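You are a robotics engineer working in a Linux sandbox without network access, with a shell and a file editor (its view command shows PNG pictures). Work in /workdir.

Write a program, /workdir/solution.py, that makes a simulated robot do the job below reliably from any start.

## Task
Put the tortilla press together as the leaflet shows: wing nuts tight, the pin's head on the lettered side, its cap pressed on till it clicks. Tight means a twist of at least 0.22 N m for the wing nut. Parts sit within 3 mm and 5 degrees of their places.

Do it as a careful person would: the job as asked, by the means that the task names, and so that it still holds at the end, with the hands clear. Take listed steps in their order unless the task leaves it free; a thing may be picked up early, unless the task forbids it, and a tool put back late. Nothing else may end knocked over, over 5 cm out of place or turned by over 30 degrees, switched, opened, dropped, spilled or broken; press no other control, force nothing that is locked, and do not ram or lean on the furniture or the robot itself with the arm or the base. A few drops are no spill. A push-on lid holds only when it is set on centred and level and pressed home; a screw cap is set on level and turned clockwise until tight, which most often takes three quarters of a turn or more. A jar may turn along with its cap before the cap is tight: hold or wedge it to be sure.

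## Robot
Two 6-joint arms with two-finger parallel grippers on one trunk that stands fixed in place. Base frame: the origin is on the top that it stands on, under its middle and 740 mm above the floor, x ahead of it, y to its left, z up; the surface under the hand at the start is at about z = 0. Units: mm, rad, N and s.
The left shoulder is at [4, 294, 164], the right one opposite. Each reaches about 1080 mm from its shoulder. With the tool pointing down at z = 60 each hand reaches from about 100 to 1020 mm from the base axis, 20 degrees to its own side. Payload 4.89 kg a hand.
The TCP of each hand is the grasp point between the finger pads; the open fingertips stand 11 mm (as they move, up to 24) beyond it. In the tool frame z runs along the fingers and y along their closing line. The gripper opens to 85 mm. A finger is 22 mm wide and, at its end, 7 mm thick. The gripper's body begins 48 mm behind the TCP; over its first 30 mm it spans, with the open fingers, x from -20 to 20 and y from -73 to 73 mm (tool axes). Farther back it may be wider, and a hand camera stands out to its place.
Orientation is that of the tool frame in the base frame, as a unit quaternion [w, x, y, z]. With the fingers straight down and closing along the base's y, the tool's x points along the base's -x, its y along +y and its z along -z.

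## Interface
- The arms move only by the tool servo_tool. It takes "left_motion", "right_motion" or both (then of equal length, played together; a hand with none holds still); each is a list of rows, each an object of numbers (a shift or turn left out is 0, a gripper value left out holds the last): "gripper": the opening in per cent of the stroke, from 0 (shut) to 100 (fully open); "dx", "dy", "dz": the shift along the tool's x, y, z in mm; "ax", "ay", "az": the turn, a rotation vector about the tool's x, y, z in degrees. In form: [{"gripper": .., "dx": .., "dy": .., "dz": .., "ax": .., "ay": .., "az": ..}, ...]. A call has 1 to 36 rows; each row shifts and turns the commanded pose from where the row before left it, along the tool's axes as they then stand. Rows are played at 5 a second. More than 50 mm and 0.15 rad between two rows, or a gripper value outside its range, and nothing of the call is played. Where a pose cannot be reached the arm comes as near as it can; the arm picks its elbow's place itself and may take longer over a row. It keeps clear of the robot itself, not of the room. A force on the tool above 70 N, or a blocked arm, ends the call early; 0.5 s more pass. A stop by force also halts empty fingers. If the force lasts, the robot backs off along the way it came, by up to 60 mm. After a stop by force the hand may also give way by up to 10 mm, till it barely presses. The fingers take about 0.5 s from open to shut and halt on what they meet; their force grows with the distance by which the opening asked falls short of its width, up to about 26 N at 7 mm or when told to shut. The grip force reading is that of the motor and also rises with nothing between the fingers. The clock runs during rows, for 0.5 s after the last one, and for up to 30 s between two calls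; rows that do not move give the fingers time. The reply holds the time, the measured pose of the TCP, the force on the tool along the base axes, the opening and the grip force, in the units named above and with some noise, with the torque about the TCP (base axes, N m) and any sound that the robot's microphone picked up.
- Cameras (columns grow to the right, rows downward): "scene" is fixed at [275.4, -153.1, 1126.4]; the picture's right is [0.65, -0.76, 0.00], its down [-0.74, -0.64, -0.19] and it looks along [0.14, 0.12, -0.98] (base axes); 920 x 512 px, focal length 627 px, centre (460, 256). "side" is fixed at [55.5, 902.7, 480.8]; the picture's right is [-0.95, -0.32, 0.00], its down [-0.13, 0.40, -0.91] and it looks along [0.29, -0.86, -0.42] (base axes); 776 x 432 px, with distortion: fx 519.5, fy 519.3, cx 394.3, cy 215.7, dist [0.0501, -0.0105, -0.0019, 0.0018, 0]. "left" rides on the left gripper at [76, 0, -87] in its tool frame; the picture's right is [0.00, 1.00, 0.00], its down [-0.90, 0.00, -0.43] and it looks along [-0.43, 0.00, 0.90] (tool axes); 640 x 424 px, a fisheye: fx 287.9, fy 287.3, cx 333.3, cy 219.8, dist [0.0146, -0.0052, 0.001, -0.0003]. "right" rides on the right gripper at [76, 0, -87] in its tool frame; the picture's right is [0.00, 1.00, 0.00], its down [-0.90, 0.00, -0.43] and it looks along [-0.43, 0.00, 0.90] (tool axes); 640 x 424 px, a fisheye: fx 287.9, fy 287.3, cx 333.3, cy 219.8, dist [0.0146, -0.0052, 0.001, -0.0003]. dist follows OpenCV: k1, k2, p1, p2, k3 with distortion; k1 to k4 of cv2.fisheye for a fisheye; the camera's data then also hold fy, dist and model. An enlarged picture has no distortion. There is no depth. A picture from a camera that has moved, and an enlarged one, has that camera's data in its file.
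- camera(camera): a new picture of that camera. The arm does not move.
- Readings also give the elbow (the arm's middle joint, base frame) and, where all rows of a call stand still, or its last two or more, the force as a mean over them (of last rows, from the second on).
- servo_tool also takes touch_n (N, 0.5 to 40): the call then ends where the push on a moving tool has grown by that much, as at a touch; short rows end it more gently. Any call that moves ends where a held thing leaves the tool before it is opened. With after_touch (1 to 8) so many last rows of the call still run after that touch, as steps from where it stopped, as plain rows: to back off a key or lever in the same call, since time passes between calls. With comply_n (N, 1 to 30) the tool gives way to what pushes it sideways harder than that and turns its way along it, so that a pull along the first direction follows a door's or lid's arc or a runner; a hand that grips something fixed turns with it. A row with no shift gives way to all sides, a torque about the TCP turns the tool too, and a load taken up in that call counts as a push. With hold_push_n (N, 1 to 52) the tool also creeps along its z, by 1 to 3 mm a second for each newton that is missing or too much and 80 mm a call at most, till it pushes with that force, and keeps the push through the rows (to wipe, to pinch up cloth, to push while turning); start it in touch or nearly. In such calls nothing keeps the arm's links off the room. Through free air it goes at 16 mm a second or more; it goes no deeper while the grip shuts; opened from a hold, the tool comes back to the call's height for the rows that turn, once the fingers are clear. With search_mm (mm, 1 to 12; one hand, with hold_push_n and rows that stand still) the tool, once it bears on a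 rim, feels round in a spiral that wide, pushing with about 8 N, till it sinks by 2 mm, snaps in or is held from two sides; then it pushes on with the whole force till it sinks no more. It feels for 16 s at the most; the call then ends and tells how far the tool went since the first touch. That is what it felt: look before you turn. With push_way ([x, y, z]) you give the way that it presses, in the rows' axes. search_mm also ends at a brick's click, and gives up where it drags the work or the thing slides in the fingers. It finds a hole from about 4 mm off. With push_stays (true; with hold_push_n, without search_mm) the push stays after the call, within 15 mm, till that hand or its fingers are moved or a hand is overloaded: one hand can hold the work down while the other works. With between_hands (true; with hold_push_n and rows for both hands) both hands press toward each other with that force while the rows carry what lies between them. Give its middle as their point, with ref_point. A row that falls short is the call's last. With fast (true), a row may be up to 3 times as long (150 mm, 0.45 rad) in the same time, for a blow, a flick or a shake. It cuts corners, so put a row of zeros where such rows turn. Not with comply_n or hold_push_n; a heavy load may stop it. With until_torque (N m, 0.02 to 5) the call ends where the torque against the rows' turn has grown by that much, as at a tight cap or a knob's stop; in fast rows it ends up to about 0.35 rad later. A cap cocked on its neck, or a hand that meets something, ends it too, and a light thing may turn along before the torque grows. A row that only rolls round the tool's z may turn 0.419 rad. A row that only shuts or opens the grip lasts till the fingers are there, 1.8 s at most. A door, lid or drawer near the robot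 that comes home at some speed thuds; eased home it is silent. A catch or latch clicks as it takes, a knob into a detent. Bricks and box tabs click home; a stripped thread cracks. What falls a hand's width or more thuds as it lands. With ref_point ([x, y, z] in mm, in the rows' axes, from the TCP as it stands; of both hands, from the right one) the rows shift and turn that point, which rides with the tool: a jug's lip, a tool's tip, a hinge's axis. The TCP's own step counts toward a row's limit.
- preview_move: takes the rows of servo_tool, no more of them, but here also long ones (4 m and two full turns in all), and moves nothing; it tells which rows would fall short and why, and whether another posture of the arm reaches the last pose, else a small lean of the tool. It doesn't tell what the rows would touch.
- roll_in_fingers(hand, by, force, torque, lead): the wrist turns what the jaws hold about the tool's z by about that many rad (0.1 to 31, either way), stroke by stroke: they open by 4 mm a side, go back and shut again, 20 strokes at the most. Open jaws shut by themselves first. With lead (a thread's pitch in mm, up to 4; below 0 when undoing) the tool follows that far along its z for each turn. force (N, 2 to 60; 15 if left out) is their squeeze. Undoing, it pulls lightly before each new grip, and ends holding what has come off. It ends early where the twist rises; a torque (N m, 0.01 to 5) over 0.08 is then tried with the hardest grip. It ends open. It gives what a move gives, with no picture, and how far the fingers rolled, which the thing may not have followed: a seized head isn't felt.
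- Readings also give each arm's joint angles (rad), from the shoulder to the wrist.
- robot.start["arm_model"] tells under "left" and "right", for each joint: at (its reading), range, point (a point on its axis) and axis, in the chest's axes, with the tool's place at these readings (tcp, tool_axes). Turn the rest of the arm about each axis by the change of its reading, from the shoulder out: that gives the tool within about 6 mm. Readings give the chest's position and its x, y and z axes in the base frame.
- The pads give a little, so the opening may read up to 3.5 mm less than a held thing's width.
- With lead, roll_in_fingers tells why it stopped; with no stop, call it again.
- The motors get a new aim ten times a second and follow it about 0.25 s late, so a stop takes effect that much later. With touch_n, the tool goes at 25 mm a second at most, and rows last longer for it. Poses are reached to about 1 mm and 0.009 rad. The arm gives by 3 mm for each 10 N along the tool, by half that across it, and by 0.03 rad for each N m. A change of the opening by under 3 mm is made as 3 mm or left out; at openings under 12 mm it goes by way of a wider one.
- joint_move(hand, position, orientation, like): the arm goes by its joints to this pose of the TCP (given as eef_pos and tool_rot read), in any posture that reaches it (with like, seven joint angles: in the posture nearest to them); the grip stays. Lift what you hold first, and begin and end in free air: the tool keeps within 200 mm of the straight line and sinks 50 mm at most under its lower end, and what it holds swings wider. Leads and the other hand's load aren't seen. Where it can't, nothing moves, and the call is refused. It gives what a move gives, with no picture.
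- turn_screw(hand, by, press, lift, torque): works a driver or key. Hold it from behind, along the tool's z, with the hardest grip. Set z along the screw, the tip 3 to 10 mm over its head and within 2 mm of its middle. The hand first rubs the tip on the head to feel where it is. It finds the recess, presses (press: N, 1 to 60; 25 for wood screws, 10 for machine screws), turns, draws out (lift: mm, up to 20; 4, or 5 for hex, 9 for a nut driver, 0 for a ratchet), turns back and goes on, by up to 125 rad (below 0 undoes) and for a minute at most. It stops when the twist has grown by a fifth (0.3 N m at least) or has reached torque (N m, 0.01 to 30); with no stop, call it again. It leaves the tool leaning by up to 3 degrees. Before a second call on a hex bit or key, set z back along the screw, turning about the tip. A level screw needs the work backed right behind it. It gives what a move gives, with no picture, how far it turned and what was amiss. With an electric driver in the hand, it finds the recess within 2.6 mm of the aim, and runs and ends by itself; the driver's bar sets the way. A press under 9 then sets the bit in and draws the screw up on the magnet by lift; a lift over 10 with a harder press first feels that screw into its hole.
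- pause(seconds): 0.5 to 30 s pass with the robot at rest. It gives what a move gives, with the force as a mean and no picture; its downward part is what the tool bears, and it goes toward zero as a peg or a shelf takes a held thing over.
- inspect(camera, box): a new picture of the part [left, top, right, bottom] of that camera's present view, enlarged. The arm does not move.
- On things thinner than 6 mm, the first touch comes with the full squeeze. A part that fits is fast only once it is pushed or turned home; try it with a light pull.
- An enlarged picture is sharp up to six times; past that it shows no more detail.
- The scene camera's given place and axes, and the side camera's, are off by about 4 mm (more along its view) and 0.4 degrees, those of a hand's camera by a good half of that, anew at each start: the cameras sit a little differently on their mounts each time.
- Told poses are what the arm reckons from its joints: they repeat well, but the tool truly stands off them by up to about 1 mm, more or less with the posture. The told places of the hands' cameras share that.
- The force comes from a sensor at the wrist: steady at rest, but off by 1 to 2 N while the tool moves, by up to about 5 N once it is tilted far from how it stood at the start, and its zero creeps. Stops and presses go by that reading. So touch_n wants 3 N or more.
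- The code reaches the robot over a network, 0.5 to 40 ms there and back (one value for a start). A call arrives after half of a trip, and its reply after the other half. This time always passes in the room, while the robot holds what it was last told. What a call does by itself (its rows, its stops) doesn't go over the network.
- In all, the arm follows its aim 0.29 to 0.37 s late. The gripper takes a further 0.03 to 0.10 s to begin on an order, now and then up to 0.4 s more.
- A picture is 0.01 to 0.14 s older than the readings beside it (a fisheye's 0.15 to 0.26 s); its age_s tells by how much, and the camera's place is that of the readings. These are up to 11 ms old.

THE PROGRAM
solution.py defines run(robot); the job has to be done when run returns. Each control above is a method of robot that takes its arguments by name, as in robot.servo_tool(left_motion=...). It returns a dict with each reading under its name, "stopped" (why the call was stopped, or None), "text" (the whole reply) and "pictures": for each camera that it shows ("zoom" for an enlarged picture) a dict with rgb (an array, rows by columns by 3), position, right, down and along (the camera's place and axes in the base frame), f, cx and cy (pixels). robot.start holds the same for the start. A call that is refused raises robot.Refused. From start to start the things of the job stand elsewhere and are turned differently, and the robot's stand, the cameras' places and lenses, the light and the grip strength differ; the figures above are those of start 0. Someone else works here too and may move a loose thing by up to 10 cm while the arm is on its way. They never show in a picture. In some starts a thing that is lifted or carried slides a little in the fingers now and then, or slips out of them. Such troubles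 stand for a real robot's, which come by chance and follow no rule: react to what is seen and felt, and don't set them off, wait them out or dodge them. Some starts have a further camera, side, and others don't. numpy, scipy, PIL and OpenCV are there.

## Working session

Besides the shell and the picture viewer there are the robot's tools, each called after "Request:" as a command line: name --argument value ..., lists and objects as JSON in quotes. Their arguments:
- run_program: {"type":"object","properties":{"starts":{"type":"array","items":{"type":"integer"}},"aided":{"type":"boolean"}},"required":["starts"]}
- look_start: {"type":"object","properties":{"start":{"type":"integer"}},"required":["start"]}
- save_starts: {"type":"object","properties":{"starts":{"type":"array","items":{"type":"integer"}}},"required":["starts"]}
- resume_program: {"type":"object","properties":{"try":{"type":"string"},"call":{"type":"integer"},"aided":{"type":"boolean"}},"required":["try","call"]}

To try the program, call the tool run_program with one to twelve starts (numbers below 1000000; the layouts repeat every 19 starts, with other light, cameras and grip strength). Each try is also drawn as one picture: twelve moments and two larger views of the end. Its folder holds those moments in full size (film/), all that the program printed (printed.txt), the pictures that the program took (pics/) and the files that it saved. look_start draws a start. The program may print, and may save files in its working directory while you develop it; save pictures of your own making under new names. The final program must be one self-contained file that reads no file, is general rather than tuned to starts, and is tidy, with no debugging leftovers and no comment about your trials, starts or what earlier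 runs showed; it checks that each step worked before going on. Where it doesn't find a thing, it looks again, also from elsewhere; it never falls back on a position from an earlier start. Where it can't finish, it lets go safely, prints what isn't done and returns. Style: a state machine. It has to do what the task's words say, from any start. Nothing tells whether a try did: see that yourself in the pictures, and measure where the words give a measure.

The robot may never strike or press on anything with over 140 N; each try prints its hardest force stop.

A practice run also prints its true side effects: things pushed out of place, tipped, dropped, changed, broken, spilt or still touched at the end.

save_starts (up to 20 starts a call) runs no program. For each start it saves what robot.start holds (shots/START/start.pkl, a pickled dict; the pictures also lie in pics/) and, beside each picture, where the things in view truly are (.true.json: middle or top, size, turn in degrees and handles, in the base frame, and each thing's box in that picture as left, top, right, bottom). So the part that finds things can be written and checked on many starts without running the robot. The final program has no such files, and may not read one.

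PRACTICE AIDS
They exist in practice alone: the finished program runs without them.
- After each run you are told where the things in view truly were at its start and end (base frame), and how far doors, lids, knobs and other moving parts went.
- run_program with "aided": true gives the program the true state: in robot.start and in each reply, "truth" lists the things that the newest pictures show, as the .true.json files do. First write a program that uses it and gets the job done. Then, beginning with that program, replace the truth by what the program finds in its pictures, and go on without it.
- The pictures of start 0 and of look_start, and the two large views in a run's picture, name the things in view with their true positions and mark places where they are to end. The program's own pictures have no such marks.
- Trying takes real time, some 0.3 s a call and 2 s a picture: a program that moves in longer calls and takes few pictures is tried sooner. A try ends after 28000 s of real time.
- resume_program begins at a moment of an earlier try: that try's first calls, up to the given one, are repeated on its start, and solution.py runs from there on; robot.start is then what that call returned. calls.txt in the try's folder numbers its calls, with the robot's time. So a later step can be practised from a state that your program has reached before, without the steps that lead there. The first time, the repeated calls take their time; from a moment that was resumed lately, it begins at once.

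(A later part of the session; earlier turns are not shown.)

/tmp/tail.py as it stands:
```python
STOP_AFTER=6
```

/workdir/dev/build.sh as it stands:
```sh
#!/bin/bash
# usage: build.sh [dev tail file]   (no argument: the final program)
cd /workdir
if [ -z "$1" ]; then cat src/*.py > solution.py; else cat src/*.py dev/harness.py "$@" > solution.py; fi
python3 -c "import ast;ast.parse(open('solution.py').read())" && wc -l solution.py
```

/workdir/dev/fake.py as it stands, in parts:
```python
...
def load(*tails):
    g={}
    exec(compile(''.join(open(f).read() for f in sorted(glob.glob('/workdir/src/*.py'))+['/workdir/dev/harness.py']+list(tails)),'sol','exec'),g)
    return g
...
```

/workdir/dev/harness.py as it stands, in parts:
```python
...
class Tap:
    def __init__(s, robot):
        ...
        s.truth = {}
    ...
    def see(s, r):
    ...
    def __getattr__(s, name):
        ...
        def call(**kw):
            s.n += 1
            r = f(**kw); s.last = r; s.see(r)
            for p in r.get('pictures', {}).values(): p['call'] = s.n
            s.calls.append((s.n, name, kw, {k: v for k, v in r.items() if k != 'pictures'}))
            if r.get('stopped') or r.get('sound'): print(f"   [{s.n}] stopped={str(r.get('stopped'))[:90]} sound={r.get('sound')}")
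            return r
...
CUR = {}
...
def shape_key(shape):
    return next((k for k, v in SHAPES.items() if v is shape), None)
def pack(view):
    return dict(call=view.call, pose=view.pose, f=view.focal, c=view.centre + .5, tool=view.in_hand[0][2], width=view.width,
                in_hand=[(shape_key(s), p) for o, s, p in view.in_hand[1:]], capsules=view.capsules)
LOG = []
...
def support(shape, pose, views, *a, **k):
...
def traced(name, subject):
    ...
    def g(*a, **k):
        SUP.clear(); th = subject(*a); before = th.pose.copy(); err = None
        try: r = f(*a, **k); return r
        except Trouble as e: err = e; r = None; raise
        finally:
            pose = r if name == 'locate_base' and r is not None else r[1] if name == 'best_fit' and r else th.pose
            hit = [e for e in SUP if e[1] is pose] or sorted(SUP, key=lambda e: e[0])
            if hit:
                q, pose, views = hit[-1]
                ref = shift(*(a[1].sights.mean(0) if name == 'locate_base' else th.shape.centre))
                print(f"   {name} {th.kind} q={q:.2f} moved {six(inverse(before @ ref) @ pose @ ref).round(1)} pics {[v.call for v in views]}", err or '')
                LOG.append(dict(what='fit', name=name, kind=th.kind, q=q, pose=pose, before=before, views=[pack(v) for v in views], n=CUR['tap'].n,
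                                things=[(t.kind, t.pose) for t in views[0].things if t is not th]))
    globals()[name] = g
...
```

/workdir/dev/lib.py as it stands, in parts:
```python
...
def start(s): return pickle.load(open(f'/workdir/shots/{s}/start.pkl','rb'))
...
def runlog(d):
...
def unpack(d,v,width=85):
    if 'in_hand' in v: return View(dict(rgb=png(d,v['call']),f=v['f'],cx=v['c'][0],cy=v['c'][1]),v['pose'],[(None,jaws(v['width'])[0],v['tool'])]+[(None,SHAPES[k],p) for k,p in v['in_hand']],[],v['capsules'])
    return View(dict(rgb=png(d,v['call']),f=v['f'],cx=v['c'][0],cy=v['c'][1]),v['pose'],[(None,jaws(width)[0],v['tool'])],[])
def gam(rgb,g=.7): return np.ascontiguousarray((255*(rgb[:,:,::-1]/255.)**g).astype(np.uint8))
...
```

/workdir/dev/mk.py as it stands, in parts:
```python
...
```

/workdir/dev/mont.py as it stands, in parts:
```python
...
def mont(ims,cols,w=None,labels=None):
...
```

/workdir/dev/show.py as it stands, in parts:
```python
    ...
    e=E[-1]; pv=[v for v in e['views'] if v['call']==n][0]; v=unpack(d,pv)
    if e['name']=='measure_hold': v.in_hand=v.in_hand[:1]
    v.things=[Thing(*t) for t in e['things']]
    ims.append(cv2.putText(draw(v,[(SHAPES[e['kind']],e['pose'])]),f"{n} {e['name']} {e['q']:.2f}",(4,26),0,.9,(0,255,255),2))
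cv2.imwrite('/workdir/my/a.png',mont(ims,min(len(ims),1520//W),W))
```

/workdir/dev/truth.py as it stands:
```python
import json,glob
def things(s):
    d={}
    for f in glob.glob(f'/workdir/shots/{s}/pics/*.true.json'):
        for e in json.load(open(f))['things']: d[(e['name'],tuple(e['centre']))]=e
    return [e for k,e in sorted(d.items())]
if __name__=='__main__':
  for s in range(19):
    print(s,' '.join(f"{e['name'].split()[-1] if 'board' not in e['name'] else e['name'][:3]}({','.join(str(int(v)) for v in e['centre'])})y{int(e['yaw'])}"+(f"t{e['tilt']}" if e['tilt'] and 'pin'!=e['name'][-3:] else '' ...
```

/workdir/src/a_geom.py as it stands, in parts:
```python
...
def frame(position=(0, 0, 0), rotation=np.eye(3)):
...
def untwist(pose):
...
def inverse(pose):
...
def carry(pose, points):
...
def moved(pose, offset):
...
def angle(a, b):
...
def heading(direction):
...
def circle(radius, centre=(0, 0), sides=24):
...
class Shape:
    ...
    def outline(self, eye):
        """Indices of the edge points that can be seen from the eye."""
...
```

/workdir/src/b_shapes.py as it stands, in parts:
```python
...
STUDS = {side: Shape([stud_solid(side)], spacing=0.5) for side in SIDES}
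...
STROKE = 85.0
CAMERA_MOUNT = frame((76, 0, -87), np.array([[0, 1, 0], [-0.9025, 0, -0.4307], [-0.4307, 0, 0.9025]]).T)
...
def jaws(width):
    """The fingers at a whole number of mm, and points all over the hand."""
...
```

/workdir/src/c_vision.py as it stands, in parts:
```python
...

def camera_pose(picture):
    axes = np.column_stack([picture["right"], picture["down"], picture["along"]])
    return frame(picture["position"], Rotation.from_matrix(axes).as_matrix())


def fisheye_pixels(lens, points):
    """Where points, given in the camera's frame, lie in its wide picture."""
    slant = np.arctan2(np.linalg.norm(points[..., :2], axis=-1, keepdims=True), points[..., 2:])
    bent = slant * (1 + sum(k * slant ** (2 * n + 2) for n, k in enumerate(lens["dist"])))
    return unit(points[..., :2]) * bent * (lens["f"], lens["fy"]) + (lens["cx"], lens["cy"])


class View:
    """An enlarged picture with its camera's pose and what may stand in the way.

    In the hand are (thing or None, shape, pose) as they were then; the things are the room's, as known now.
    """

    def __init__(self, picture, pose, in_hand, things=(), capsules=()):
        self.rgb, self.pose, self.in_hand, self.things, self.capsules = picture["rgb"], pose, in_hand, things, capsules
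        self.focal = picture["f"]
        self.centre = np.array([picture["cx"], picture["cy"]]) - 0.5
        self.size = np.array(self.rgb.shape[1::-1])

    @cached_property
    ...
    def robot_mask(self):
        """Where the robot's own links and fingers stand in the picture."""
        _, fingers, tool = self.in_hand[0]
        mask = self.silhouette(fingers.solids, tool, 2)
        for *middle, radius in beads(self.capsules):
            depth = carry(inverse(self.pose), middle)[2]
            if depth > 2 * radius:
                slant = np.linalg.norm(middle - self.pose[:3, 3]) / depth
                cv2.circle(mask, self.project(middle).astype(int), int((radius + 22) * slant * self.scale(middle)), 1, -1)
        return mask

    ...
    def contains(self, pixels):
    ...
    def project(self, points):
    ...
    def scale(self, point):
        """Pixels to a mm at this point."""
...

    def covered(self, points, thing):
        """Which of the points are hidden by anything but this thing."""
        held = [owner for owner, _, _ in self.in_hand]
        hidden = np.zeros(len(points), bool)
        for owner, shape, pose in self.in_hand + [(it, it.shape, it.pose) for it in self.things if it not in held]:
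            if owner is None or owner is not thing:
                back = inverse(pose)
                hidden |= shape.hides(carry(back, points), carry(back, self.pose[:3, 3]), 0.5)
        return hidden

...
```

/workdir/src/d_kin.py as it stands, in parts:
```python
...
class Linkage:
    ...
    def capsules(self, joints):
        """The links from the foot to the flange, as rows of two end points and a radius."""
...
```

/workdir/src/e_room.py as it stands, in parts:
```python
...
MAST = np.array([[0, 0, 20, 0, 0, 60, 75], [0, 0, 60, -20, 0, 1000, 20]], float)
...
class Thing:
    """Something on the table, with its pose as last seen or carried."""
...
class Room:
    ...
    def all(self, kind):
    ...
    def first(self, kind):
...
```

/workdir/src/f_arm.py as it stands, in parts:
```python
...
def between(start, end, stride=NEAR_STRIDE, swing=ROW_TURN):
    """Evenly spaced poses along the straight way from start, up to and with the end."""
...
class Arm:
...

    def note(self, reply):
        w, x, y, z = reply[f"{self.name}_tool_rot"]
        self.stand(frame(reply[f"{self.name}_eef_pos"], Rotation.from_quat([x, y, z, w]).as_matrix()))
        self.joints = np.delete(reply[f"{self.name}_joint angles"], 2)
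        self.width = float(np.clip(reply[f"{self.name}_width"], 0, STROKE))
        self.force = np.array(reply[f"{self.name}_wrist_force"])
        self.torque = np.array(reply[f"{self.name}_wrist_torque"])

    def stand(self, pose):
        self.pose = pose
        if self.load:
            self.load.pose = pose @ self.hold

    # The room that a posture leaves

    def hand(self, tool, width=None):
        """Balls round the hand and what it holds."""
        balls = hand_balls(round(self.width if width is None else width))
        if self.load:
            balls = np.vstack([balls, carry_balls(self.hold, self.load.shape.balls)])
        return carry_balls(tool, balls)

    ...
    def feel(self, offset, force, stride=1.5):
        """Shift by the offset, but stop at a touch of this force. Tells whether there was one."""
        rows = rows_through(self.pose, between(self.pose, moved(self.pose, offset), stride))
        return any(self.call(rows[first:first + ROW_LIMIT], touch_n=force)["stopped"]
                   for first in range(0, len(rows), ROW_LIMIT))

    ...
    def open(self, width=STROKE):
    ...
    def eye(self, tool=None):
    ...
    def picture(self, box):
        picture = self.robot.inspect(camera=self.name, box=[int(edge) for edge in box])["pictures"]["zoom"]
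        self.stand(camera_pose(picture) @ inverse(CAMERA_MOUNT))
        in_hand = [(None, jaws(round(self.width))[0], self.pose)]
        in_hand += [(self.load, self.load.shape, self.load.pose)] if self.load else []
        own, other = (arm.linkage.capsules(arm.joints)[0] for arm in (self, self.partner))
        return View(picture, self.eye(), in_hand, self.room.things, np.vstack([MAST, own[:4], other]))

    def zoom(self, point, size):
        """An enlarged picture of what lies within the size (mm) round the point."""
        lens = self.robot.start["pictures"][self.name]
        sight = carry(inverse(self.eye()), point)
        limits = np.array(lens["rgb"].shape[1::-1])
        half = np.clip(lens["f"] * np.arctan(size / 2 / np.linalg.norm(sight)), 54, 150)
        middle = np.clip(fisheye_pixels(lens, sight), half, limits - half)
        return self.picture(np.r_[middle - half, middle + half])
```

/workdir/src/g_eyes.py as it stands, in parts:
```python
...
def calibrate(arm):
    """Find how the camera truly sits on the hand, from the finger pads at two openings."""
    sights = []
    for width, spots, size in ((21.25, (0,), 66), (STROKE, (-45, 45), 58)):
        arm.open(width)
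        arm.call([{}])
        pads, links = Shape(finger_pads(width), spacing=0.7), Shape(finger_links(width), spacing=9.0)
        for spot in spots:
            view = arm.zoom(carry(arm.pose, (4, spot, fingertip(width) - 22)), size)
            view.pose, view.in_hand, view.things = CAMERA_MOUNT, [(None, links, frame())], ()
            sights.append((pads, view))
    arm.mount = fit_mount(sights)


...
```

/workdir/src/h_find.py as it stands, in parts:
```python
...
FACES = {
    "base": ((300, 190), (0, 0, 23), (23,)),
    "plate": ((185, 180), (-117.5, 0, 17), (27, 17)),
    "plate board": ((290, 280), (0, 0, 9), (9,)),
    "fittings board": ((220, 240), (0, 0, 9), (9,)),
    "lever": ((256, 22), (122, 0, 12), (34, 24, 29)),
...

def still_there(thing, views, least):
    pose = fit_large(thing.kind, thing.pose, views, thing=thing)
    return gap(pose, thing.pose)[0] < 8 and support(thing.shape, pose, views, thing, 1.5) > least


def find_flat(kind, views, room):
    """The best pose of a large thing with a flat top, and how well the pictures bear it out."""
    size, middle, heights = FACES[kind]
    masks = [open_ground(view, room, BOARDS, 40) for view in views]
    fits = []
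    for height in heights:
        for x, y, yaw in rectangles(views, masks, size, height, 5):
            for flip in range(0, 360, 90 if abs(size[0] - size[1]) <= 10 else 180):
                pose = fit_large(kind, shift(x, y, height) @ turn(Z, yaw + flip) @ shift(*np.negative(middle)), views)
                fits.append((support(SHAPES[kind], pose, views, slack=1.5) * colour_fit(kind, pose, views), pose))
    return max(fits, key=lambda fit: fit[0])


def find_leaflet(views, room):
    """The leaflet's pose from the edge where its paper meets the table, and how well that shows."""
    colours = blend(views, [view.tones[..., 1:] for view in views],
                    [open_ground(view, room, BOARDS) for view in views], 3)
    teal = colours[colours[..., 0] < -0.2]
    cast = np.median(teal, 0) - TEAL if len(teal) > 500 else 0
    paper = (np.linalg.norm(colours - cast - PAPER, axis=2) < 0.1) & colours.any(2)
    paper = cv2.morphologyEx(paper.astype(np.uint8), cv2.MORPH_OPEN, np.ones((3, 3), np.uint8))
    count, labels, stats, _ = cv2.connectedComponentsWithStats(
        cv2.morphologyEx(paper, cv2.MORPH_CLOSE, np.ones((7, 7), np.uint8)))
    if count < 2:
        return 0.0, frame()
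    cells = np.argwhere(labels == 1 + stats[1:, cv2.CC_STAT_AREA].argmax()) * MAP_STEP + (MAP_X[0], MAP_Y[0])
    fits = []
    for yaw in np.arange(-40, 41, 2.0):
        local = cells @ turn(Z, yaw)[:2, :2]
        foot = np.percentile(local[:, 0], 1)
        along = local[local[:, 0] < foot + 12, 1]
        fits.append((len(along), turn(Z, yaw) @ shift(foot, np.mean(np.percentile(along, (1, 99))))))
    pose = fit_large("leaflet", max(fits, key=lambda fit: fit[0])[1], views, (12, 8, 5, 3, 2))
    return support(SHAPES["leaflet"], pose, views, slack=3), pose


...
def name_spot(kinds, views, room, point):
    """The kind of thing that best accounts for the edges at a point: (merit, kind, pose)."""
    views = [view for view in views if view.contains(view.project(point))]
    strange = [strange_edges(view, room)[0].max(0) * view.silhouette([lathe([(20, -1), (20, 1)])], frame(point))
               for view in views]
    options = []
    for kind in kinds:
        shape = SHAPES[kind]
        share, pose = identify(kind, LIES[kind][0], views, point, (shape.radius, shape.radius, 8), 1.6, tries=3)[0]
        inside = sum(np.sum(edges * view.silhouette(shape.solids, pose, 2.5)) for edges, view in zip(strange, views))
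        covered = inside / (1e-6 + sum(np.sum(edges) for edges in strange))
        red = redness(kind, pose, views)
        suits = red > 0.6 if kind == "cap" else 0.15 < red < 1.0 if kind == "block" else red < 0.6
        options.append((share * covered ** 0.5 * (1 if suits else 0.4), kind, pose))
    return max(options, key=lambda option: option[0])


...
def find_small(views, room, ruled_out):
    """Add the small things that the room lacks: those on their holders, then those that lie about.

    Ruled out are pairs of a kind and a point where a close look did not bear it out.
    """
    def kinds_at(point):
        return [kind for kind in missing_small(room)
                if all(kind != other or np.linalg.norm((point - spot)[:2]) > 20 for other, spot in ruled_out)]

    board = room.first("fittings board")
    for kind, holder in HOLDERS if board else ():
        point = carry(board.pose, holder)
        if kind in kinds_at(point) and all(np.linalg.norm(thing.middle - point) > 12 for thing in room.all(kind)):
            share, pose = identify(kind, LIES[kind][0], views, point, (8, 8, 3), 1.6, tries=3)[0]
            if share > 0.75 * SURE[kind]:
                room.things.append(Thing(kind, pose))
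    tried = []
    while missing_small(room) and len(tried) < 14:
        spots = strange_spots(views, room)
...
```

View /workdir/my/a.png

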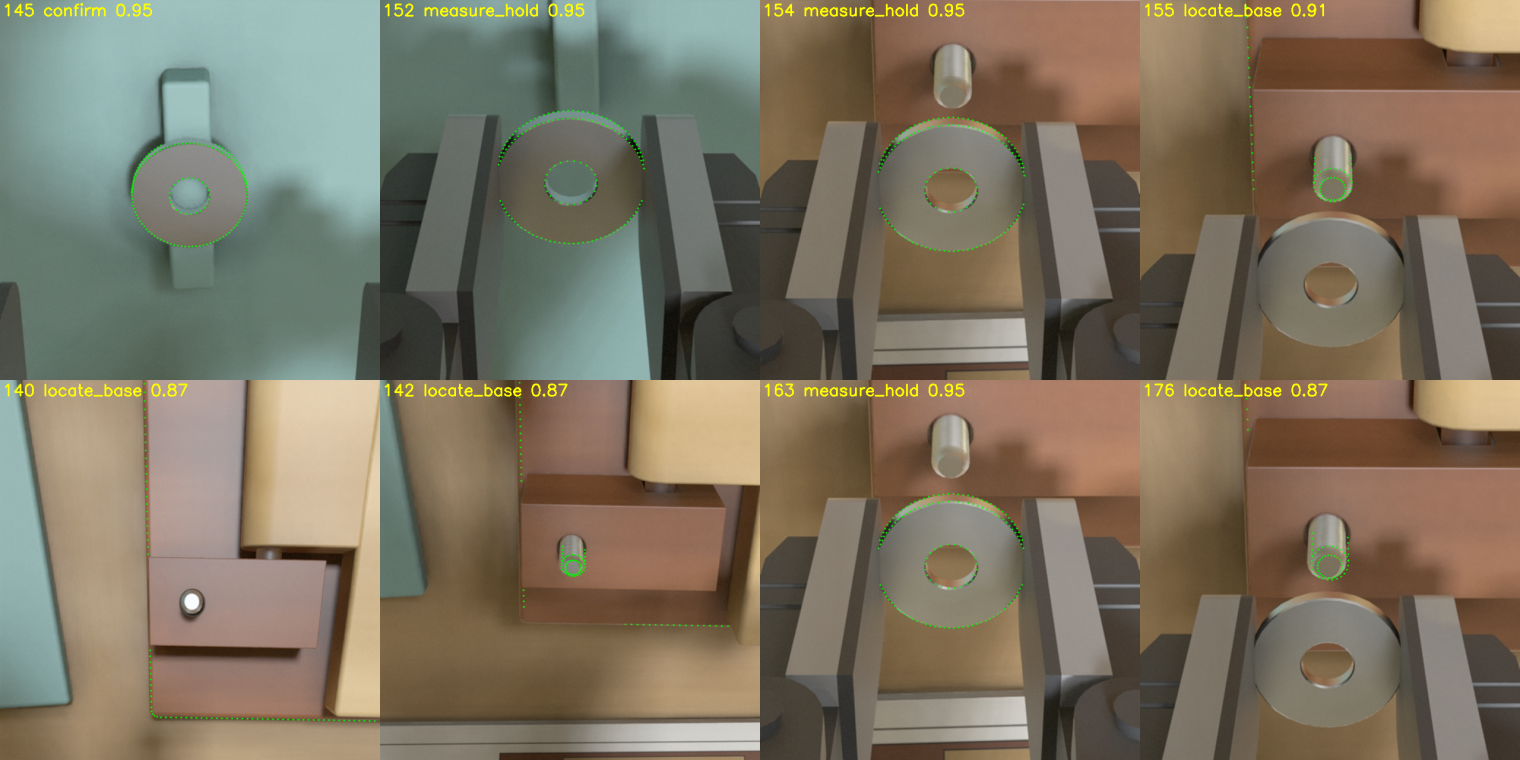

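```bash
cd /workdir/dev; cat > t13.py <<'E'
from lib import *
np.set_printoptions(precision=2,suppress=True,linewidth=200)
d=sys.argv[1]; D=runlog(d); C={c[0]:c for c in D['calls']}
def pose(r,h):
    w,x,y,z=r[h+'_tool_rot']; return frame(r[h+'_eef_pos'],Rotation.from_quat([x,y,z,w]).as_matrix())
V={v['call']:v for e in D['log'] if e['what']=='fit' for v in e['views']}
print(C[154][3].keys(), C[154][3]['text'])
for n in range(int(sys.argv[2]),int(sys.argv[3])):
    c=C[n]; r=c[3]
    if 'right_eef_pos' in r: print(n,c[1],len(c[2].get('right_motion',[])),np.array(r['right_eef_pos']),np.array(r['right_tool_rot'])*100,r['right_wrist_force'],r['right_width'])
    elif n in V: print(n,'pic',V[n]['tool'][:3,3],np.roll(Rotation.from_matrix(V[n]['tool'][:3,:3]).as_quat(),1)*100)
print(C[159][3]['text'])
E
python3 t13.py 010_start0 150 177
```

```text
dict_keys(['stopped', 'text', '5.63 times; it has an f, cx and cy of its own']) 5.63 times; it has an f, cx and cy of its own
150 servo_tool 3 [ 381.  -182.6   39. ] [ -0.3  -1.7 100.   -0.2] [0.1, 0.5, 0.8] 20.1
151 servo_tool 8 [ 380.7 -182.7   84.1] [ -0.3  -1.7 100.   -0.2] [0.2, 0.1, 0.1] 20.1
152 pic [ 381.59 -183.08   84.12] [-0.38 -1.78 99.98 -0.1 ]
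153 servo_tool 7 [440.3 -76.8 105.7] [  0.    0.8 100.    0.1] [0.9, 0.2, 1.3] 20.1
154 pic [441.14 -77.3  105.75] [ -0.03   0.72 100.     0.17]
155 pic [441.12 -77.22 105.84] [ -0.04   0.72 100.     0.16]
156 servo_tool 3 [441.3 -76.3  84.2] [ -1.1   1.2 100.    0.1] [0.4, 0.4, 1.2] 20.1
157 servo_tool 5 [441.6 -77.3  84.3] [ -1.1   1.2 100.    0.1] [0.8, 0.4, 1.0] 20.1
158 servo_tool 5 [442.1 -76.9  84.2] [ -1.1   1.2 100.    0.1] [0.5, 0.3, 0.6] 20.1
159 servo_tool 11 [441.9 -76.9  79.9] [ -1.1   1.2 100.    0.1] [0.2, 0.5, 0.7] 20.1
160 servo_tool 2 [442.  -76.9  80. ] [ -1.1   1.2 100.    0.1] [-0.5, 0.6, 0.4] 20.1
161 servo_tool 3 [442.  -76.7 105.7] [ -0.8   0.8 100.   -0.3] [0.1, 0.4, 0.1] 20.1
162 servo_tool 2 [442.  -76.9 105.6] [ -0.7   0.8 100.    0.4] [0.2, 0.6, -0.1] 20.1
163 pic [443.18 -77.32 105.77] [-0.75  0.72 99.99  0.49]
164 pic [443.19 -77.33 105.77] [-0.75  0.72 99.99  0.49]
165 servo_tool 3 [440.9 -77.   82.8] [ -1.1   1.2 100.    0.1] [0.4, 1.1, 1.7] 20.1
166 servo_tool 5 [442.6 -76.2  83.7] [ -1.1   1.2 100.    0.1] [0.3, -0.2, 0.5] 20.1
167 servo_tool 5 [441.7 -76.8  84. ] [ -1.1   1.2 100.    0.1] [0.5, 0.2, 0.6] 20.1
168 servo_tool 5 [442.7 -76.8  83.7] [ -1.1   1.2 100.    0.1] [0.7, 0.1, 1.3] 20.1
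169 servo_tool 5 [442.3 -76.2  84.3] [ -1.1   1.2 100.    0.1] [0.6, -0.2, 0.4] 20.1
170 servo_tool 5 [442.2 -76.3  83.4] [ -1.1   1.2 100.    0.1] [0.8, 0.5, 1.0] 20.1
171 servo_tool 11 [442.  -76.5  79.9] [ -1.1   1.2 100.    0.1] [-0.5, 0.0, 1.6] 20.1
172 servo_tool 2 [442.1 -76.6  80.9] [ -1.1   1.2 100.    0.1] [0.3, 0.1, 0.8] 20.1
173 servo_tool 3 [442.1 -76.7 104.2] [ -1.1   0.8 100.    0.1] [0.3, 0.9, 0.2] 20.1
174 servo_tool 4 [442.3 -76.5 105.1] [ -1.2   0.8 100.    0. ] [0.3, -0.4, 1.2] 20.1
175 pic [442.89 -76.95 105.1 ] [-1.2   0.72 99.99  0.14]
176 pic [442.97 -76.85 105.09] [-1.21  0.73 99.99  0.13]
t: 235.7
left_eef_pos: [346.2, 420.5, 448.1]
left_tool_rot: [-0.002, 0.001, 1.0, -0.001]
left_wrist_force: [-0.9, 0.1, 0.2]
left_wrist_torque: [0.0, -0.14, 0.02]
left_width: 84.9
left_gripper_force: 0.1
left_joint angles: [-0.489, -0.506, 0.0, 1.67, 1.161, 1.571, -0.49]
left_elbow: [-118.9, 317.0, 536.0]
right_eef_pos: [441.9, -76.9, 79.9]
right_tool_rot: [-0.011, 0.012, 1.0, 0.001]
right_wrist_force: [0.2, 0.5, 0.7]
right_wrist_torque: [-0.06, 0.07, 0.01]
right_width: 20.1
right_gripper_force: 26.1
right_joint angles: [0.463, 0.237, 0.0, 2.037, 2.255, 1.559, 0.485]
right_elbow: [146.0, -368.8, 576.9]
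right joints allow a turn about the tool's z of: [2.443, -3.491]
chest position: [0.1, -0.1, 164.2]
chest axes: [[1.0, 0.0, 0.0], [0.0, 1.0, 0.0], [0.0, 0.0, 1.0]]
stopped in row 5 (right hand): the force on the tool changed by as much as was asked; the commanded pose now lies on the row's line, as far along as the tool got
```

```bash
cd /workdir/dev; cat > t14.py <<'E'
from lib import *
np.set_printoptions(precision=2,suppress=True,linewidth=200)
def pose(r,h):
    w,x,y,z=r[h+'_tool_rot']; return frame(r[h+'_eef_pos'],Rotation.from_quat([x,y,z,w]).as_matrix())
for s in (0,1,2,3):
    st=start(s); print(s,[ (untwist(inverse(pose(st,h))@camera_pose(st['pictures'][h])@inverse(CAMERA_MOUNT))*[1,1,1,1e3,1e3,1e3]) for h in('left','right')])
for d in ('010_start0','007_start1','009_start5'):
  D=runlog(d); C={c[0]:c for c in D['calls']}
  V={v['call']:v for e in D['log'] for v in e.get('views',[e['view']] if 'view' in e else [])}
  for h in('left','right'):
    E=[]
    for n,v in V.items():
        if C[n][2]['camera']==h:
            k=max(m for m in C if m<n and C[m][1]=='servo_tool'); E.append(untwist(inverse(pose(C[k][3],h))@v['tool'])*[1,1,1,1e3,1e3,1e3])
    print(d,h,len(E),np.mean(E,0),np.std(E,0))
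D=runlog('010_start0'); L=np.array([c[3]['left_eef_pos']+c[3]['left_tool_rot'] for c in D['calls'] if c[1]=='servo_tool' and c[0]>80]); print(L.std(0)*[1,1,1,1e3,1e3,1e3,1e3])
J=np.array([c[3]['left_joint angles'] for c in D['calls'] if c[1]=='servo_tool' and c[0]>80]); print(J.std(0)*1e3)
E
python3 t14.py
```

```text
0 [array([-0.9 , -0.23, -0.9 , -2.07, -0.05,  0.12]), array([-0.39, -0.25,  0.01, -2.36,  0.09, -1.2 ])]
1 [array([-0.72,  0.31, -1.1 , -0.69,  0.66,  1.37]), array([-0.89,  0.33,  0.13, -0.27, -0.98,  1.21])]
2 [array([-0.52, -1.12, -1.22, -0.27, -2.22, -0.16]), array([-0.49, -0.73, -0.07, -0.4 , -2.19, -0.11])]
3 [array([-1.21,  0.17, -0.83, -1.94,  0.21, -0.99]), array([-0.8 , -0.29, -0.01, -1.64,  1.12, -0.83])]
010_start0 left 20 [-0.98 -0.26 -1.06 -1.89  0.54 -0.29] [0.1  0.15 0.13 0.79 0.79 0.92]
010_start0 right 32 [-0.32 -0.24 -0.11 -0.82 -0.36 -0.99] [0.49 0.36 0.23 1.08 1.39 0.9 ]
007_start1 left 2 [-0.93  0.44 -1.07 -0.5   0.06  1.41] [0.01 0.03 0.16 0.19 0.51 0.09]
007_start1 right 17 [-0.83  0.21 -0.15 -0.4  -0.17  1.11] [0.19 0.24 0.12 0.62 0.83 0.62]
009_start5 left 2 [-0.09 -0.88 -1.1   0.14  0.03  0.09] [0.04 0.13 0.07 0.61 0.39 0.23]
009_start5 right 17 [-0.02 -0.76 -0.06  0.   -0.27  0.56] [0.28 0.18 0.21 0.58 0.63 0.77]
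[0.03 0.04 0.05 0.   0.   0.   0.  ]
[0.   0.   0.   0.   0.   0.   0.12]
```

```bash
cd /workdir/dev; cat > t15.py <<'E'
from lib import *
np.set_printoptions(precision=2,suppress=True,linewidth=200)
def pose(r,h):
    w,x,y,z=r[h+'_tool_rot']; return frame(r[h+'_eef_pos'],Rotation.from_quat([x,y,z,w]).as_matrix())
for d in ('010_start0',):
  D=runlog(d); C={c[0]:c for c in D['calls']}
  V={v['call']:v for e in D['log'] for v in e.get('views',[e['view']] if 'view' in e else [])}
  for n,v in sorted(V.items()):
        h=C[n][2]['camera']; k=max(m for m in C if m<n and C[m][1]=='servo_tool'); P=pose(C[k][3],h)
        if k==n-1: print(n,h,P[:3,3].round(),'yaw',round(heading(-P[:3,0])),'tilt',round(angle(P[:3,2],-Z)),'tool',untwist(inverse(P)@v['tool'])*[1,1,1,1e3,1e3,1e3],'world',v['tool'][:3,3]-P[:3,3])
print(json.load(open(sorted(glob.glob('/workdir/runs/010_start0/pics/15*json'))[0])))
E
python3 t15.py
```

```text
29 left [474. 360. 249.] yaw 0 tilt 0 tool [-0.9  -0.49 -0.97 -1.48  1.76 -0.08] world [ 0.89 -0.49  0.97]
31 left [338. 361. 216.] yaw 0 tilt 0 tool [-1.01 -0.29 -1.02 -2.28  1.07 -0.24] world [ 1.01 -0.28  1.02]
33 left [506. -40. 130.] yaw 30 tilt 0 tool [-0.83 -0.41 -1.21 -0.48 -0.13 -0.18] world [0.93 0.06 1.21]
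35 left [445. -78. 112.] yaw 0 tilt 0 tool [-1.17 -0.34 -1.06 -2.37  1.17 -0.02] world [ 1.17 -0.34  1.06]
37 left [406. -75. 129.] yaw 0 tilt 0 tool [-1.21 -0.09 -1.22 -2.31  1.07 -1.56] world [ 1.21 -0.08  1.22]
39 left [333. -77. 112.] yaw 0 tilt 0 tool [-0.87 -0.05 -1.2  -1.75  0.68 -0.3 ] world [ 0.86 -0.05  1.21]
42 left [398. 362. 105.] yaw -2 tilt 1 tool [-0.93 -0.27 -0.89 -2.8   0.02 -0.3 ] world [ 0.92 -0.32  0.89]
50 left [399. 361. 105.] yaw -3 tilt 1 tool [-0.89 -0.37 -1.22 -0.64  1.62 -1.99] world [ 0.87 -0.42  1.21]
54 left [385.  54.  85.] yaw -1 tilt 0 tool [-1.06 -0.18 -1.02 -2.28 -0.3   0.74] world [ 1.06 -0.2   1.02]
68 left [507. -38. 135.] yaw 30 tilt 0 tool [-0.96 -0.42 -1.09 -1.75 -1.05  0.76] world [1.05 0.12 1.09]
70 left [404. -74. 134.] yaw 0 tilt 0 tool [-1.03  0.15 -1.14 -2.02  0.85 -0.74] world [1.03 0.16 1.14]
72 left [444. -76. 116.] yaw 0 tilt 0 tool [-0.96 -0.43 -1.02 -0.96  1.09 -0.13] world [ 0.95 -0.43  1.02]
75 right [ 557. -269.   91.] yaw 0 tilt 0 tool [-0.77 -0.39  0.2  -1.41  0.64 -0.49] world [ 0.77 -0.39 -0.2 ]
77 right [ 485. -267.   74.] yaw 0 tilt 0 tool [-0.59 -0.34  0.05 -1.71  0.69  0.17] world [ 0.59 -0.34 -0.05]
79 right [441.   0. 135.] yaw 90 tilt 0 tool [ 0.12 -0.61 -0.29 -0.16 -2.6  -1.61] world [ 0.61 -0.12  0.28]
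81 right [440. -73. 117.] yaw 90 tilt 0 tool [ 0.19 -0.24 -0.32  0.76 -0.41  0.23] world [ 0.24 -0.19  0.32]
84 right [ 483. -255.   85.] yaw -106 tilt 0 tool [-0.54  0.91  0.07 -0.95  2.02 -1.36] world [ 0.73 -0.77 -0.08]
90 right [ 482. -254.   84.] yaw -105 tilt 0 tool [-0.7   0.57 -0.09 -0.47  0.42 -0.32] world [ 0.36 -0.83  0.09]
92 right [440. -76. 113.] yaw 89 tilt 0 tool [-0.03 -0.32 -0.23  0.3  -0.79 -0.12] world [0.32 0.02 0.23]
100 right [440.  -1. 133.] yaw 90 tilt 0 tool [ 0.21 -0.77 -0.29  0.02 -2.74 -1.68] world [ 0.77 -0.21  0.29]
102 right [439. -73. 116.] yaw 90 tilt 0 tool [-0.12 -0.73 -0.21  0.56 -1.43 -1.5 ] world [0.73 0.12 0.21]
104 right [ 286. -161.   93.] yaw 60 tilt 0 tool [-0.21 -0.34 -0.14 -0.36  0.45  0.88] world [0.4  0.01 0.14]
106 right [ 249. -224.   76.] yaw 60 tilt 0 tool [-0.03 -0.52 -0.13 -2.33 -1.56 -2.15] world [ 0.47 -0.24  0.13]
108 right [289. -10. 134.] yaw 120 tilt 0 tool [ 0.22 -0.18  0.05  0.26 -1.33  1.08] world [ 0.27 -0.1  -0.05]
110 right [326. -72. 117.] yaw 120 tilt 0 tool [ 0.39 -0.13 -0.12 -0.65 -0.66 -0.57] world [ 0.3  -0.27  0.12]
113 right [ 239. -206.   83.] yaw -74 tilt 30 tool [-0.87  0.44  0.69  0.21  0.86 -0.87] world [ 0.73 -0.93 -0.15]
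120 right [ 240. -208.   82.] yaw -73 tilt 30 tool [-0.61  0.4   0.28 -0.98  1.59 -0.04] world [ 0.58 -0.52  0.07]
122 right [328. -83. 112.] yaw 89 tilt 30 tool [ 0.19 -0.3  -0.53 -0.3  -2.35 -0.29] world [ 0.3  -0.43  0.37]
132 right [290.  -9. 133.] yaw 120 tilt 0 tool [ 0.45 -0.41 -0.07  0.23 -2.84 -1.96] world [ 0.57 -0.19  0.08]
134 right [326. -72. 116.] yaw 120 tilt 0 tool [ 0.09 -0.19 -0.38 -0.62 -1.47 -1.95] world [0.21 0.01 0.38]
136 right [ 344. -117.   88.] yaw 120 tilt 0 tool [ 0.21 -0.12 -0.35 -0.08 -1.07 -1.44] world [ 0.21 -0.12  0.35]
138 right [ 380. -180.   71.] yaw 120 tilt 0 tool [ 0.35 -0.   -0.18  1.23 -2.46 -2.54] world [ 0.18 -0.31  0.18]
140 right [515. -76. 132.] yaw 0 tilt 0 tool [-0.8  -0.17 -0.12 -3.11  0.32 -1.77] world [ 0.8  -0.17  0.12]
142 right [442. -77. 115.] yaw 0 tilt 0 tool [-0.82 -0.48 -0.03 -1.62  0.89 -0.36] world [ 0.82 -0.48  0.03]
145 right [ 380. -182.   85.] yaw 2 tilt 1 tool [-0.47 -0.25 -0.1  -1.53  0.13 -1.59] world [ 0.48 -0.23  0.09]
152 right [ 381. -183.   84.] yaw 2 tilt 0 tool [-0.87 -0.41 -0.02 -2.06  1.62 -1.6 ] world [ 0.89 -0.38  0.02]
154 right [440. -77. 106.] yaw -1 tilt 0 tool [-0.85 -0.48 -0.05 -1.42  0.62 -1.59] world [ 0.84 -0.5   0.05]
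163 right [442. -77. 106.] yaw -1 tilt 1 tool [-1.19 -0.4  -0.19 -1.8   1.06 -1.65] world [ 1.18 -0.42  0.17]
175 right [442. -76. 105.] yaw -1 tilt 1 tool [-0.59 -0.44 -0.02 -2.69 -0.01 -1.55] world [ 0.59 -0.45  0.  ]
{'position': [328.2, -74.6, 220.1], 'right': [-0.8673, -0.4978, -0.0005], 'down': [-0.4498, 0.7832, 0.4292], 'along': [-0.2133, 0.3725, -0.9032], 'f': 873.5, 'cx': 329.2, 'cy': 795.9, 'age_s': 0.194}
```

```bash
cd /workdir; python3 - <<'E'
p='src/c_vision.py'; s=open(p).read()
a=s.index('def camera_pose'); b=s.index('def fisheye_pixels')
cp=s[a:b]; s=s[:a]+s[b:]
s=s.replace('''    In the hand are (thing or None, shape, pose) as they were then; the things are the room's, as known now.
''','''    The blockers are (thing or None, shape, pose) as they stood then, the fingers first.
''')
s=s.replace('''    def __init__(self, picture, pose, in_hand, things=(), capsules=()):
        self.rgb, self.pose, self.in_hand, self.things, self.capsules = picture["rgb"], pose, in_hand, things, capsules
''','''    def __init__(self, picture, pose, blockers, capsules):
        self.rgb, self.pose, self.blockers, self.capsules = picture["rgb"], pose, blockers, capsules
''')
s=s.replace("self.in_hand[0]","self.blockers[0]")
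s=s.replace('''        held = [owner for owner, _, _ in self.in_hand]
''','').replace("self.in_hand + [(it, it.shape, it.pose) for it in self.things if it not in held]","self.blockers")
s=s.replace('''    def covered(self''','''    def mind(self, things):
        self.blockers[1:] = [(thing, thing.shape, thing.pose) for thing in things]

    def covered(self''')
open(p,'w').write(s)
open('dev/lib.py','a').write('\n'+cp)
p='src/f_arm.py'; s=open(p).read()
a=s.index('        self.stand(camera_pose'); b=s.index('    def zoom(')
s=s[:a]+'''        own, other = (arm.linkage.capsules(arm.joints)[0] for arm in (self, self.partner))
        view = View(picture, self.eye(), [(None, jaws(round(self.width))[0], self.pose)],
                    np.vstack([MAST, own[:4], other]))
        view.mind(self.room.things)
        return view

'''+s[b:]
a=s.index('    def note('); b=s.index('    # The room that')
s=s[:a]+'''    def note(self, reply):
        w, x, y, z = reply[f"{self.name}_tool_rot"]
        self.pose = frame(reply[f"{self.name}_eef_pos"], Rotation.from_quat([x, y, z, w]).as_matrix())
        self.joints = np.delete(reply[f"{self.name}_joint angles"], 2)
        self.width = float(np.clip(reply[f"{self.name}_width"], 0, STROKE))
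        self.force = np.array(reply[f"{self.name}_wrist_force"])
        self.torque = np.array(reply[f"{self.name}_wrist_torque"])
        if self.load:
            self.load.pose = self.pose @ self.hold

'''+s[b:]
open(p,'w').write(s)
p='src/g_eyes.py'; s=open(p).read()
s=s.replace("view.pose, view.in_hand, view.things = CAMERA_MOUNT, [(None, links, frame())], ()","view.pose, view.blockers = CAMERA_MOUNT, [(None, links, frame())]")
open(p,'w').write(s)
p='src/h_find.py'; s=open(p).read()
s=s.replace('''def still_there(''','''def show_room(views, room):
    for view in views:
        view.mind(room.things)


def still_there(''')
s=s.replace('''    size, middle, heights = FACES[kind]
    masks''','''    size, middle, heights = FACES[kind]
    show_room(views, room)
    masks''')
s=s.replace('''how well that shows."""
''','''how well that shows."""
    show_room(views, room)
''')
s=s.replace('''    views = [view for view in views if view.contains(view.project(point))]
''','''    views = [view for view in views if view.contains(view.project(point))]
    show_room(views, room)
''')
s=s.replace('''    board = room.first("fittings board")
    for kind, holder''','''    board = room.first("fittings board")
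    show_room(views, room)
    for kind, holder''')
open(p,'w').write(s)
p='dev/harness.py'; s=open(p).read()
s=s.replace("tool=view.in_hand[0][2]","tool=view.blockers[0][2]").replace("in_hand=[(shape_key(s), p) for o, s, p in view.in_hand[1:]]","in_hand=[(shape_key(s), p) for o, s, p in view.blockers[1:] if o is not skip]").replace("def pack(view):","def pack(view, skip=None):").replace("views=[pack(v) for v in views], n=CUR['tap'].n,\n                                things=[(t.kind, t.pose) for t in views[0].things if t is not th]))","views=[pack(v, th) for v in views], n=CUR['tap'].n))")
s=s.replace("r = f(**kw); s.last = r; s.see(r)","r = f(**kw); s.see(r)\n            if 't' in r: s.last = r")
open(p,'w').write(s)
p='dev/lib.py'; s=open(p).read()
s=s.replace("for k,p in v['in_hand']],[],v['capsules'])","for k,p in v['in_hand']],v['capsules'])")
open(p,'w').write(s)
p='dev/show.py'; s=open(p).read()
s=s.replace("    if e['name']=='measure_hold': v.in_hand=v.in_hand[:1]\n    v.things=[Thing(*t) for t in e['things']]\n","")
open(p,'w').write(s)
E
cd dev; python3 - <<'E'
from lib import *
D=runlog('010_start0'); S=[c for c in D['calls'] if c[1]=='servo_tool']
for a,b in zip(S,S[1:]):
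    for h in('left','right'):
        if h+'_motion' in a[2] and 'dx' in a[2][h+'_motion'][0] and all('dx' not in r for r in b[2].get(h+'_motion',[{}])) and b[3][h+'_width']>a[3][h+'_width']-15:
            print(a[0],np.round(np.subtract(b[3][h+'_eef_pos'],a[3][h+'_eef_pos']),1),end='; ')
E
cd ..; python3 dev/mk.py 6 010_start0 3
```

```text
1 [ 0.1 -0.1  0. ]; 2 [ 0.3  0.  -0.1]; 22 [0. 0. 0.]; 41 [ 0.   0.  -0.3]; 47 [0.1 0.2 0.3]; 63 [-0.1  0.1  0. ]; 65 [-0.1  0.   0. ]; 73 [ 0.1  0.  -0.1]; 83 [ 0.   0.1 -0.1]; 87 [0.  0.  0.1]; 95 [ 0.3  0.  -1.1]; 97 [ 0.   0.  -0.1]; 112 [ 0.  -0.1  0. ]; 117 [0. 0. 0.]; 127 [-0.1 -0.1 -1.1]; 129 [0. 0. 0.]; 144 [0. 0. 0.]; 149 [ 0.   0.  -0.1]; 2133 solution.py
resume at call 134
```

```bash
cd /workdir; python3 - <<'E'
p='src/f_arm.py'; s=open(p).read()
s=s.replace("between(self.pose, moved(self.pose, offset), stride))\n","between(self.pose, moved(self.pose, offset), stride)) + [{}]\n")
open(p,'w').write(s)
E
python3 dev/mk.py 6 010_start0 3
```

```text
2133 solution.py
resume at call 134
```

Request:
resume_program --try "010_start0" --call 134

```text
start 0: the program ran to its end; ended at 246 s after 37 calls; force stops 0; side effects: press washer is still touched; picture: runs/011_start0/film.png
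truly, at the start (base frame, mm): press base middle [386.0, 58.0, 56.0], turned -91.0 degrees; top plate middle [398.0, 358.0, 38.0], turned -93.0 degrees; press lever middle [248.0, 334.0, 22.0], turned -89.0 degrees; lever pin middle [379.0, -308.0, 21.0], turned -86.0 degrees; bearing block middle [246.0, -227.0, 22.0], turned 107.0 degrees; washer middle [380.0, -182.0, 19.0], turned 4.0 degrees; bearing block middle [479.0, -267.0, 22.0], turned 74.0 degrees; washer middle [384.0, -242.0, 19.0], turned 4.0 degrees; pin cap middle [374.0, -402.0, 9.0], turned -112.0 degrees; wing nut middle [279.0, -132.0, 10.0], turned -170.0 degrees; wing nut middle [192.0, -144.0, 10.0], turned 58.0 degrees; press leaflet middle [628.0, 52.0, 133.0], turned -89.0 degrees; fittings board middle [364.0, -244.0, 11.0], turned -86.0 degrees
truly, at the end (base frame, mm): press base middle [386.0, 58.0, 56.0], turned -91.0 degrees; top plate middle [387.0, 49.0, 52.0], turned -91.0 degrees; press lever middle [248.0, 334.0, 22.0], turned -89.0 degrees; lever pin middle [380.0, -308.0, 21.0], turned -86.0 degrees; bearing block middle [328.0, -61.0, 36.0], turned -91.0 degrees; washer middle [441.0, -77.0, 83.0], turned -24.0 degrees; bearing block middle [440.0, -64.0, 36.0], turned -91.0 degrees; washer middle [384.0, -242.0, 19.0], turned 4.0 degrees; pin cap middle [374.0, -402.0, 9.0], turned -112.0 degrees; wing nut middle [279.0, -132.0, 10.0], turned -170.0 degrees; wing nut middle [192.0, -144.0, 10.0], turned 58.0 degrees; fittings board middle [364.0, -244.0, 11.0], turned -86.0 degrees; press leaflet middle [628.0, 52.0, 133.0], turned -89.0 degrees; plate board middle [387.0, 373.0, 5.0], turned -89.0 degrees
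choose call 134 t=203 cpu=1 
inspect call 134 t=203 cpu=1 washer on the far side
   examine washer q=0.95 moved [-2.2  1.   2.3 -3.3  0.5  1.3] pics [136, 138] 
make_plan call 138 t=205 cpu=1 
   plan right staging=False w20 g0.0 take 0.8/1deg/o34 put 1.7/0deg
sight_place call 138 t=205 cpu=2 
   locate_base base q=0.85 moved [ 0.1  0.3 -1.8  0.  -0.  -0.2] pics [140, 142] 
pick call 142 t=212 cpu=2 
   confirm washer q=0.95 moved [ 0.  -0.3  0.   0.  -0.1  0.1] pics [145] 
   measure_hold washer q=0.94 moved [-0.1  0.1 -0.1  0.3 -0.   0. ] pics [151] 
align call 151 t=225 cpu=2 
   measure_hold washer q=0.94 moved [-0.1  0.   0.   0.2  0.3  0. ] pics [153] 
   locate_base base q=0.87 moved [ 0.   0.8 -1.3  0.  -0.  -0. ] pics [140, 142, 154] 
insert call 155 t=229 cpu=3 
   [156] stopped=stopped in row 4 (right hand): the force on the tool changed by as much as was asked; the  sound=None
short 13.476133539325124
align call 158 t=233 cpu=3 
   measure_hold washer q=0.94 moved [-0.   0.   0.   0.2  0.2  0. ] pics [160] 
   locate_base base q=0.87 moved [ 0.1  0.1 -0.2  0.  -0.  -0. ] pics [140, 142, 161] 
insert call 165 t=241 cpu=3 
   [166] stopped=stopped in row 4 (right hand): the force on the tool changed by as much as was asked; the  sound=None
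short 13.003586869076988
align call 168 t=244 cpu=3 
   measure_hold washer q=0.94 moved [-0.   0.  -0.   0.2  0.1 -0. ] pics [170] 
   locate_base base q=0.86 moved [-0. -0.  0.  0.  0.  0.] pics [140, 142, 171] the base is not where it was seen
setback: the base is not where it was seen
recover call 171 t=246 cpu=3 
end t 245.6 calls 171
```

```bash
cd /workdir/dev; cat > t16.py <<'E'
from lib import *
np.set_printoptions(precision=2,suppress=True,linewidth=200)
d=sys.argv[1]; D=runlog(d); ims=[]
for e in [e for e in D['log'] if e['what']=='fit' and e['name']=='locate_base'][int(sys.argv[2]):int(sys.argv[3])]:
  for pv in e['views']:
    v=unpack(d,pv); P=e['pose']; side=1 if np.linalg.norm(v.project(carry(P,(134,56,60)))-320)<np.linalg.norm(v.project(carry(P,(134,-56,60)))-320) else -1
    tip=carry(P,(134,56*side,56)); u=v.project(tip); r=int(9*v.scale(tip)); k=360/(2*r)
    M=np.array([[k,0,180-k*u[0]],[0,k,180-k*u[1]]]); im=cv2.warpAffine(gam(v.rgb),M,(360,360),flags=cv2.INTER_CUBIC)
    for q in v.outline(STUDS[side],P)[1]: cv2.circle(im,((M@np.r_[q,1])*16).astype(int),20,(0,255,0),-1,cv2.LINE_AA,4)
    ims.append(cv2.putText(im,str(pv['call']),(4,20),0,.7,(0,255,255),2)); print(pv['call'],tip,v.pose[:3,3],round(support(STUDS[side],P,[v],slack=.6),2))
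cv2.imwrite('/workdir/my/a.png',mont(ims,4))
E
python3 t16.py 011_start0 0 3
```

```text
140 [440.18 -76.81  54.09] [443.05 -75.35 219.27] 0.75
142 [440.18 -76.81  54.09] [367.81 -76.19 202.73] 0.84
140 [440.96 -76.83  52.83] [443.05 -75.35 219.27] 0.68
142 [440.96 -76.83  52.83] [367.81 -76.19 202.73] 0.85
154 [440.96 -76.83  52.83] [365.01 -74.32 191.13] 0.86
140 [441.04 -76.84  52.65] [443.05 -75.35 219.27] 0.68
142 [441.04 -76.84  52.65] [367.81 -76.19 202.73] 0.85
161 [441.04 -76.84  52.65] [366.07 -74.88 190.58] 0.86
```

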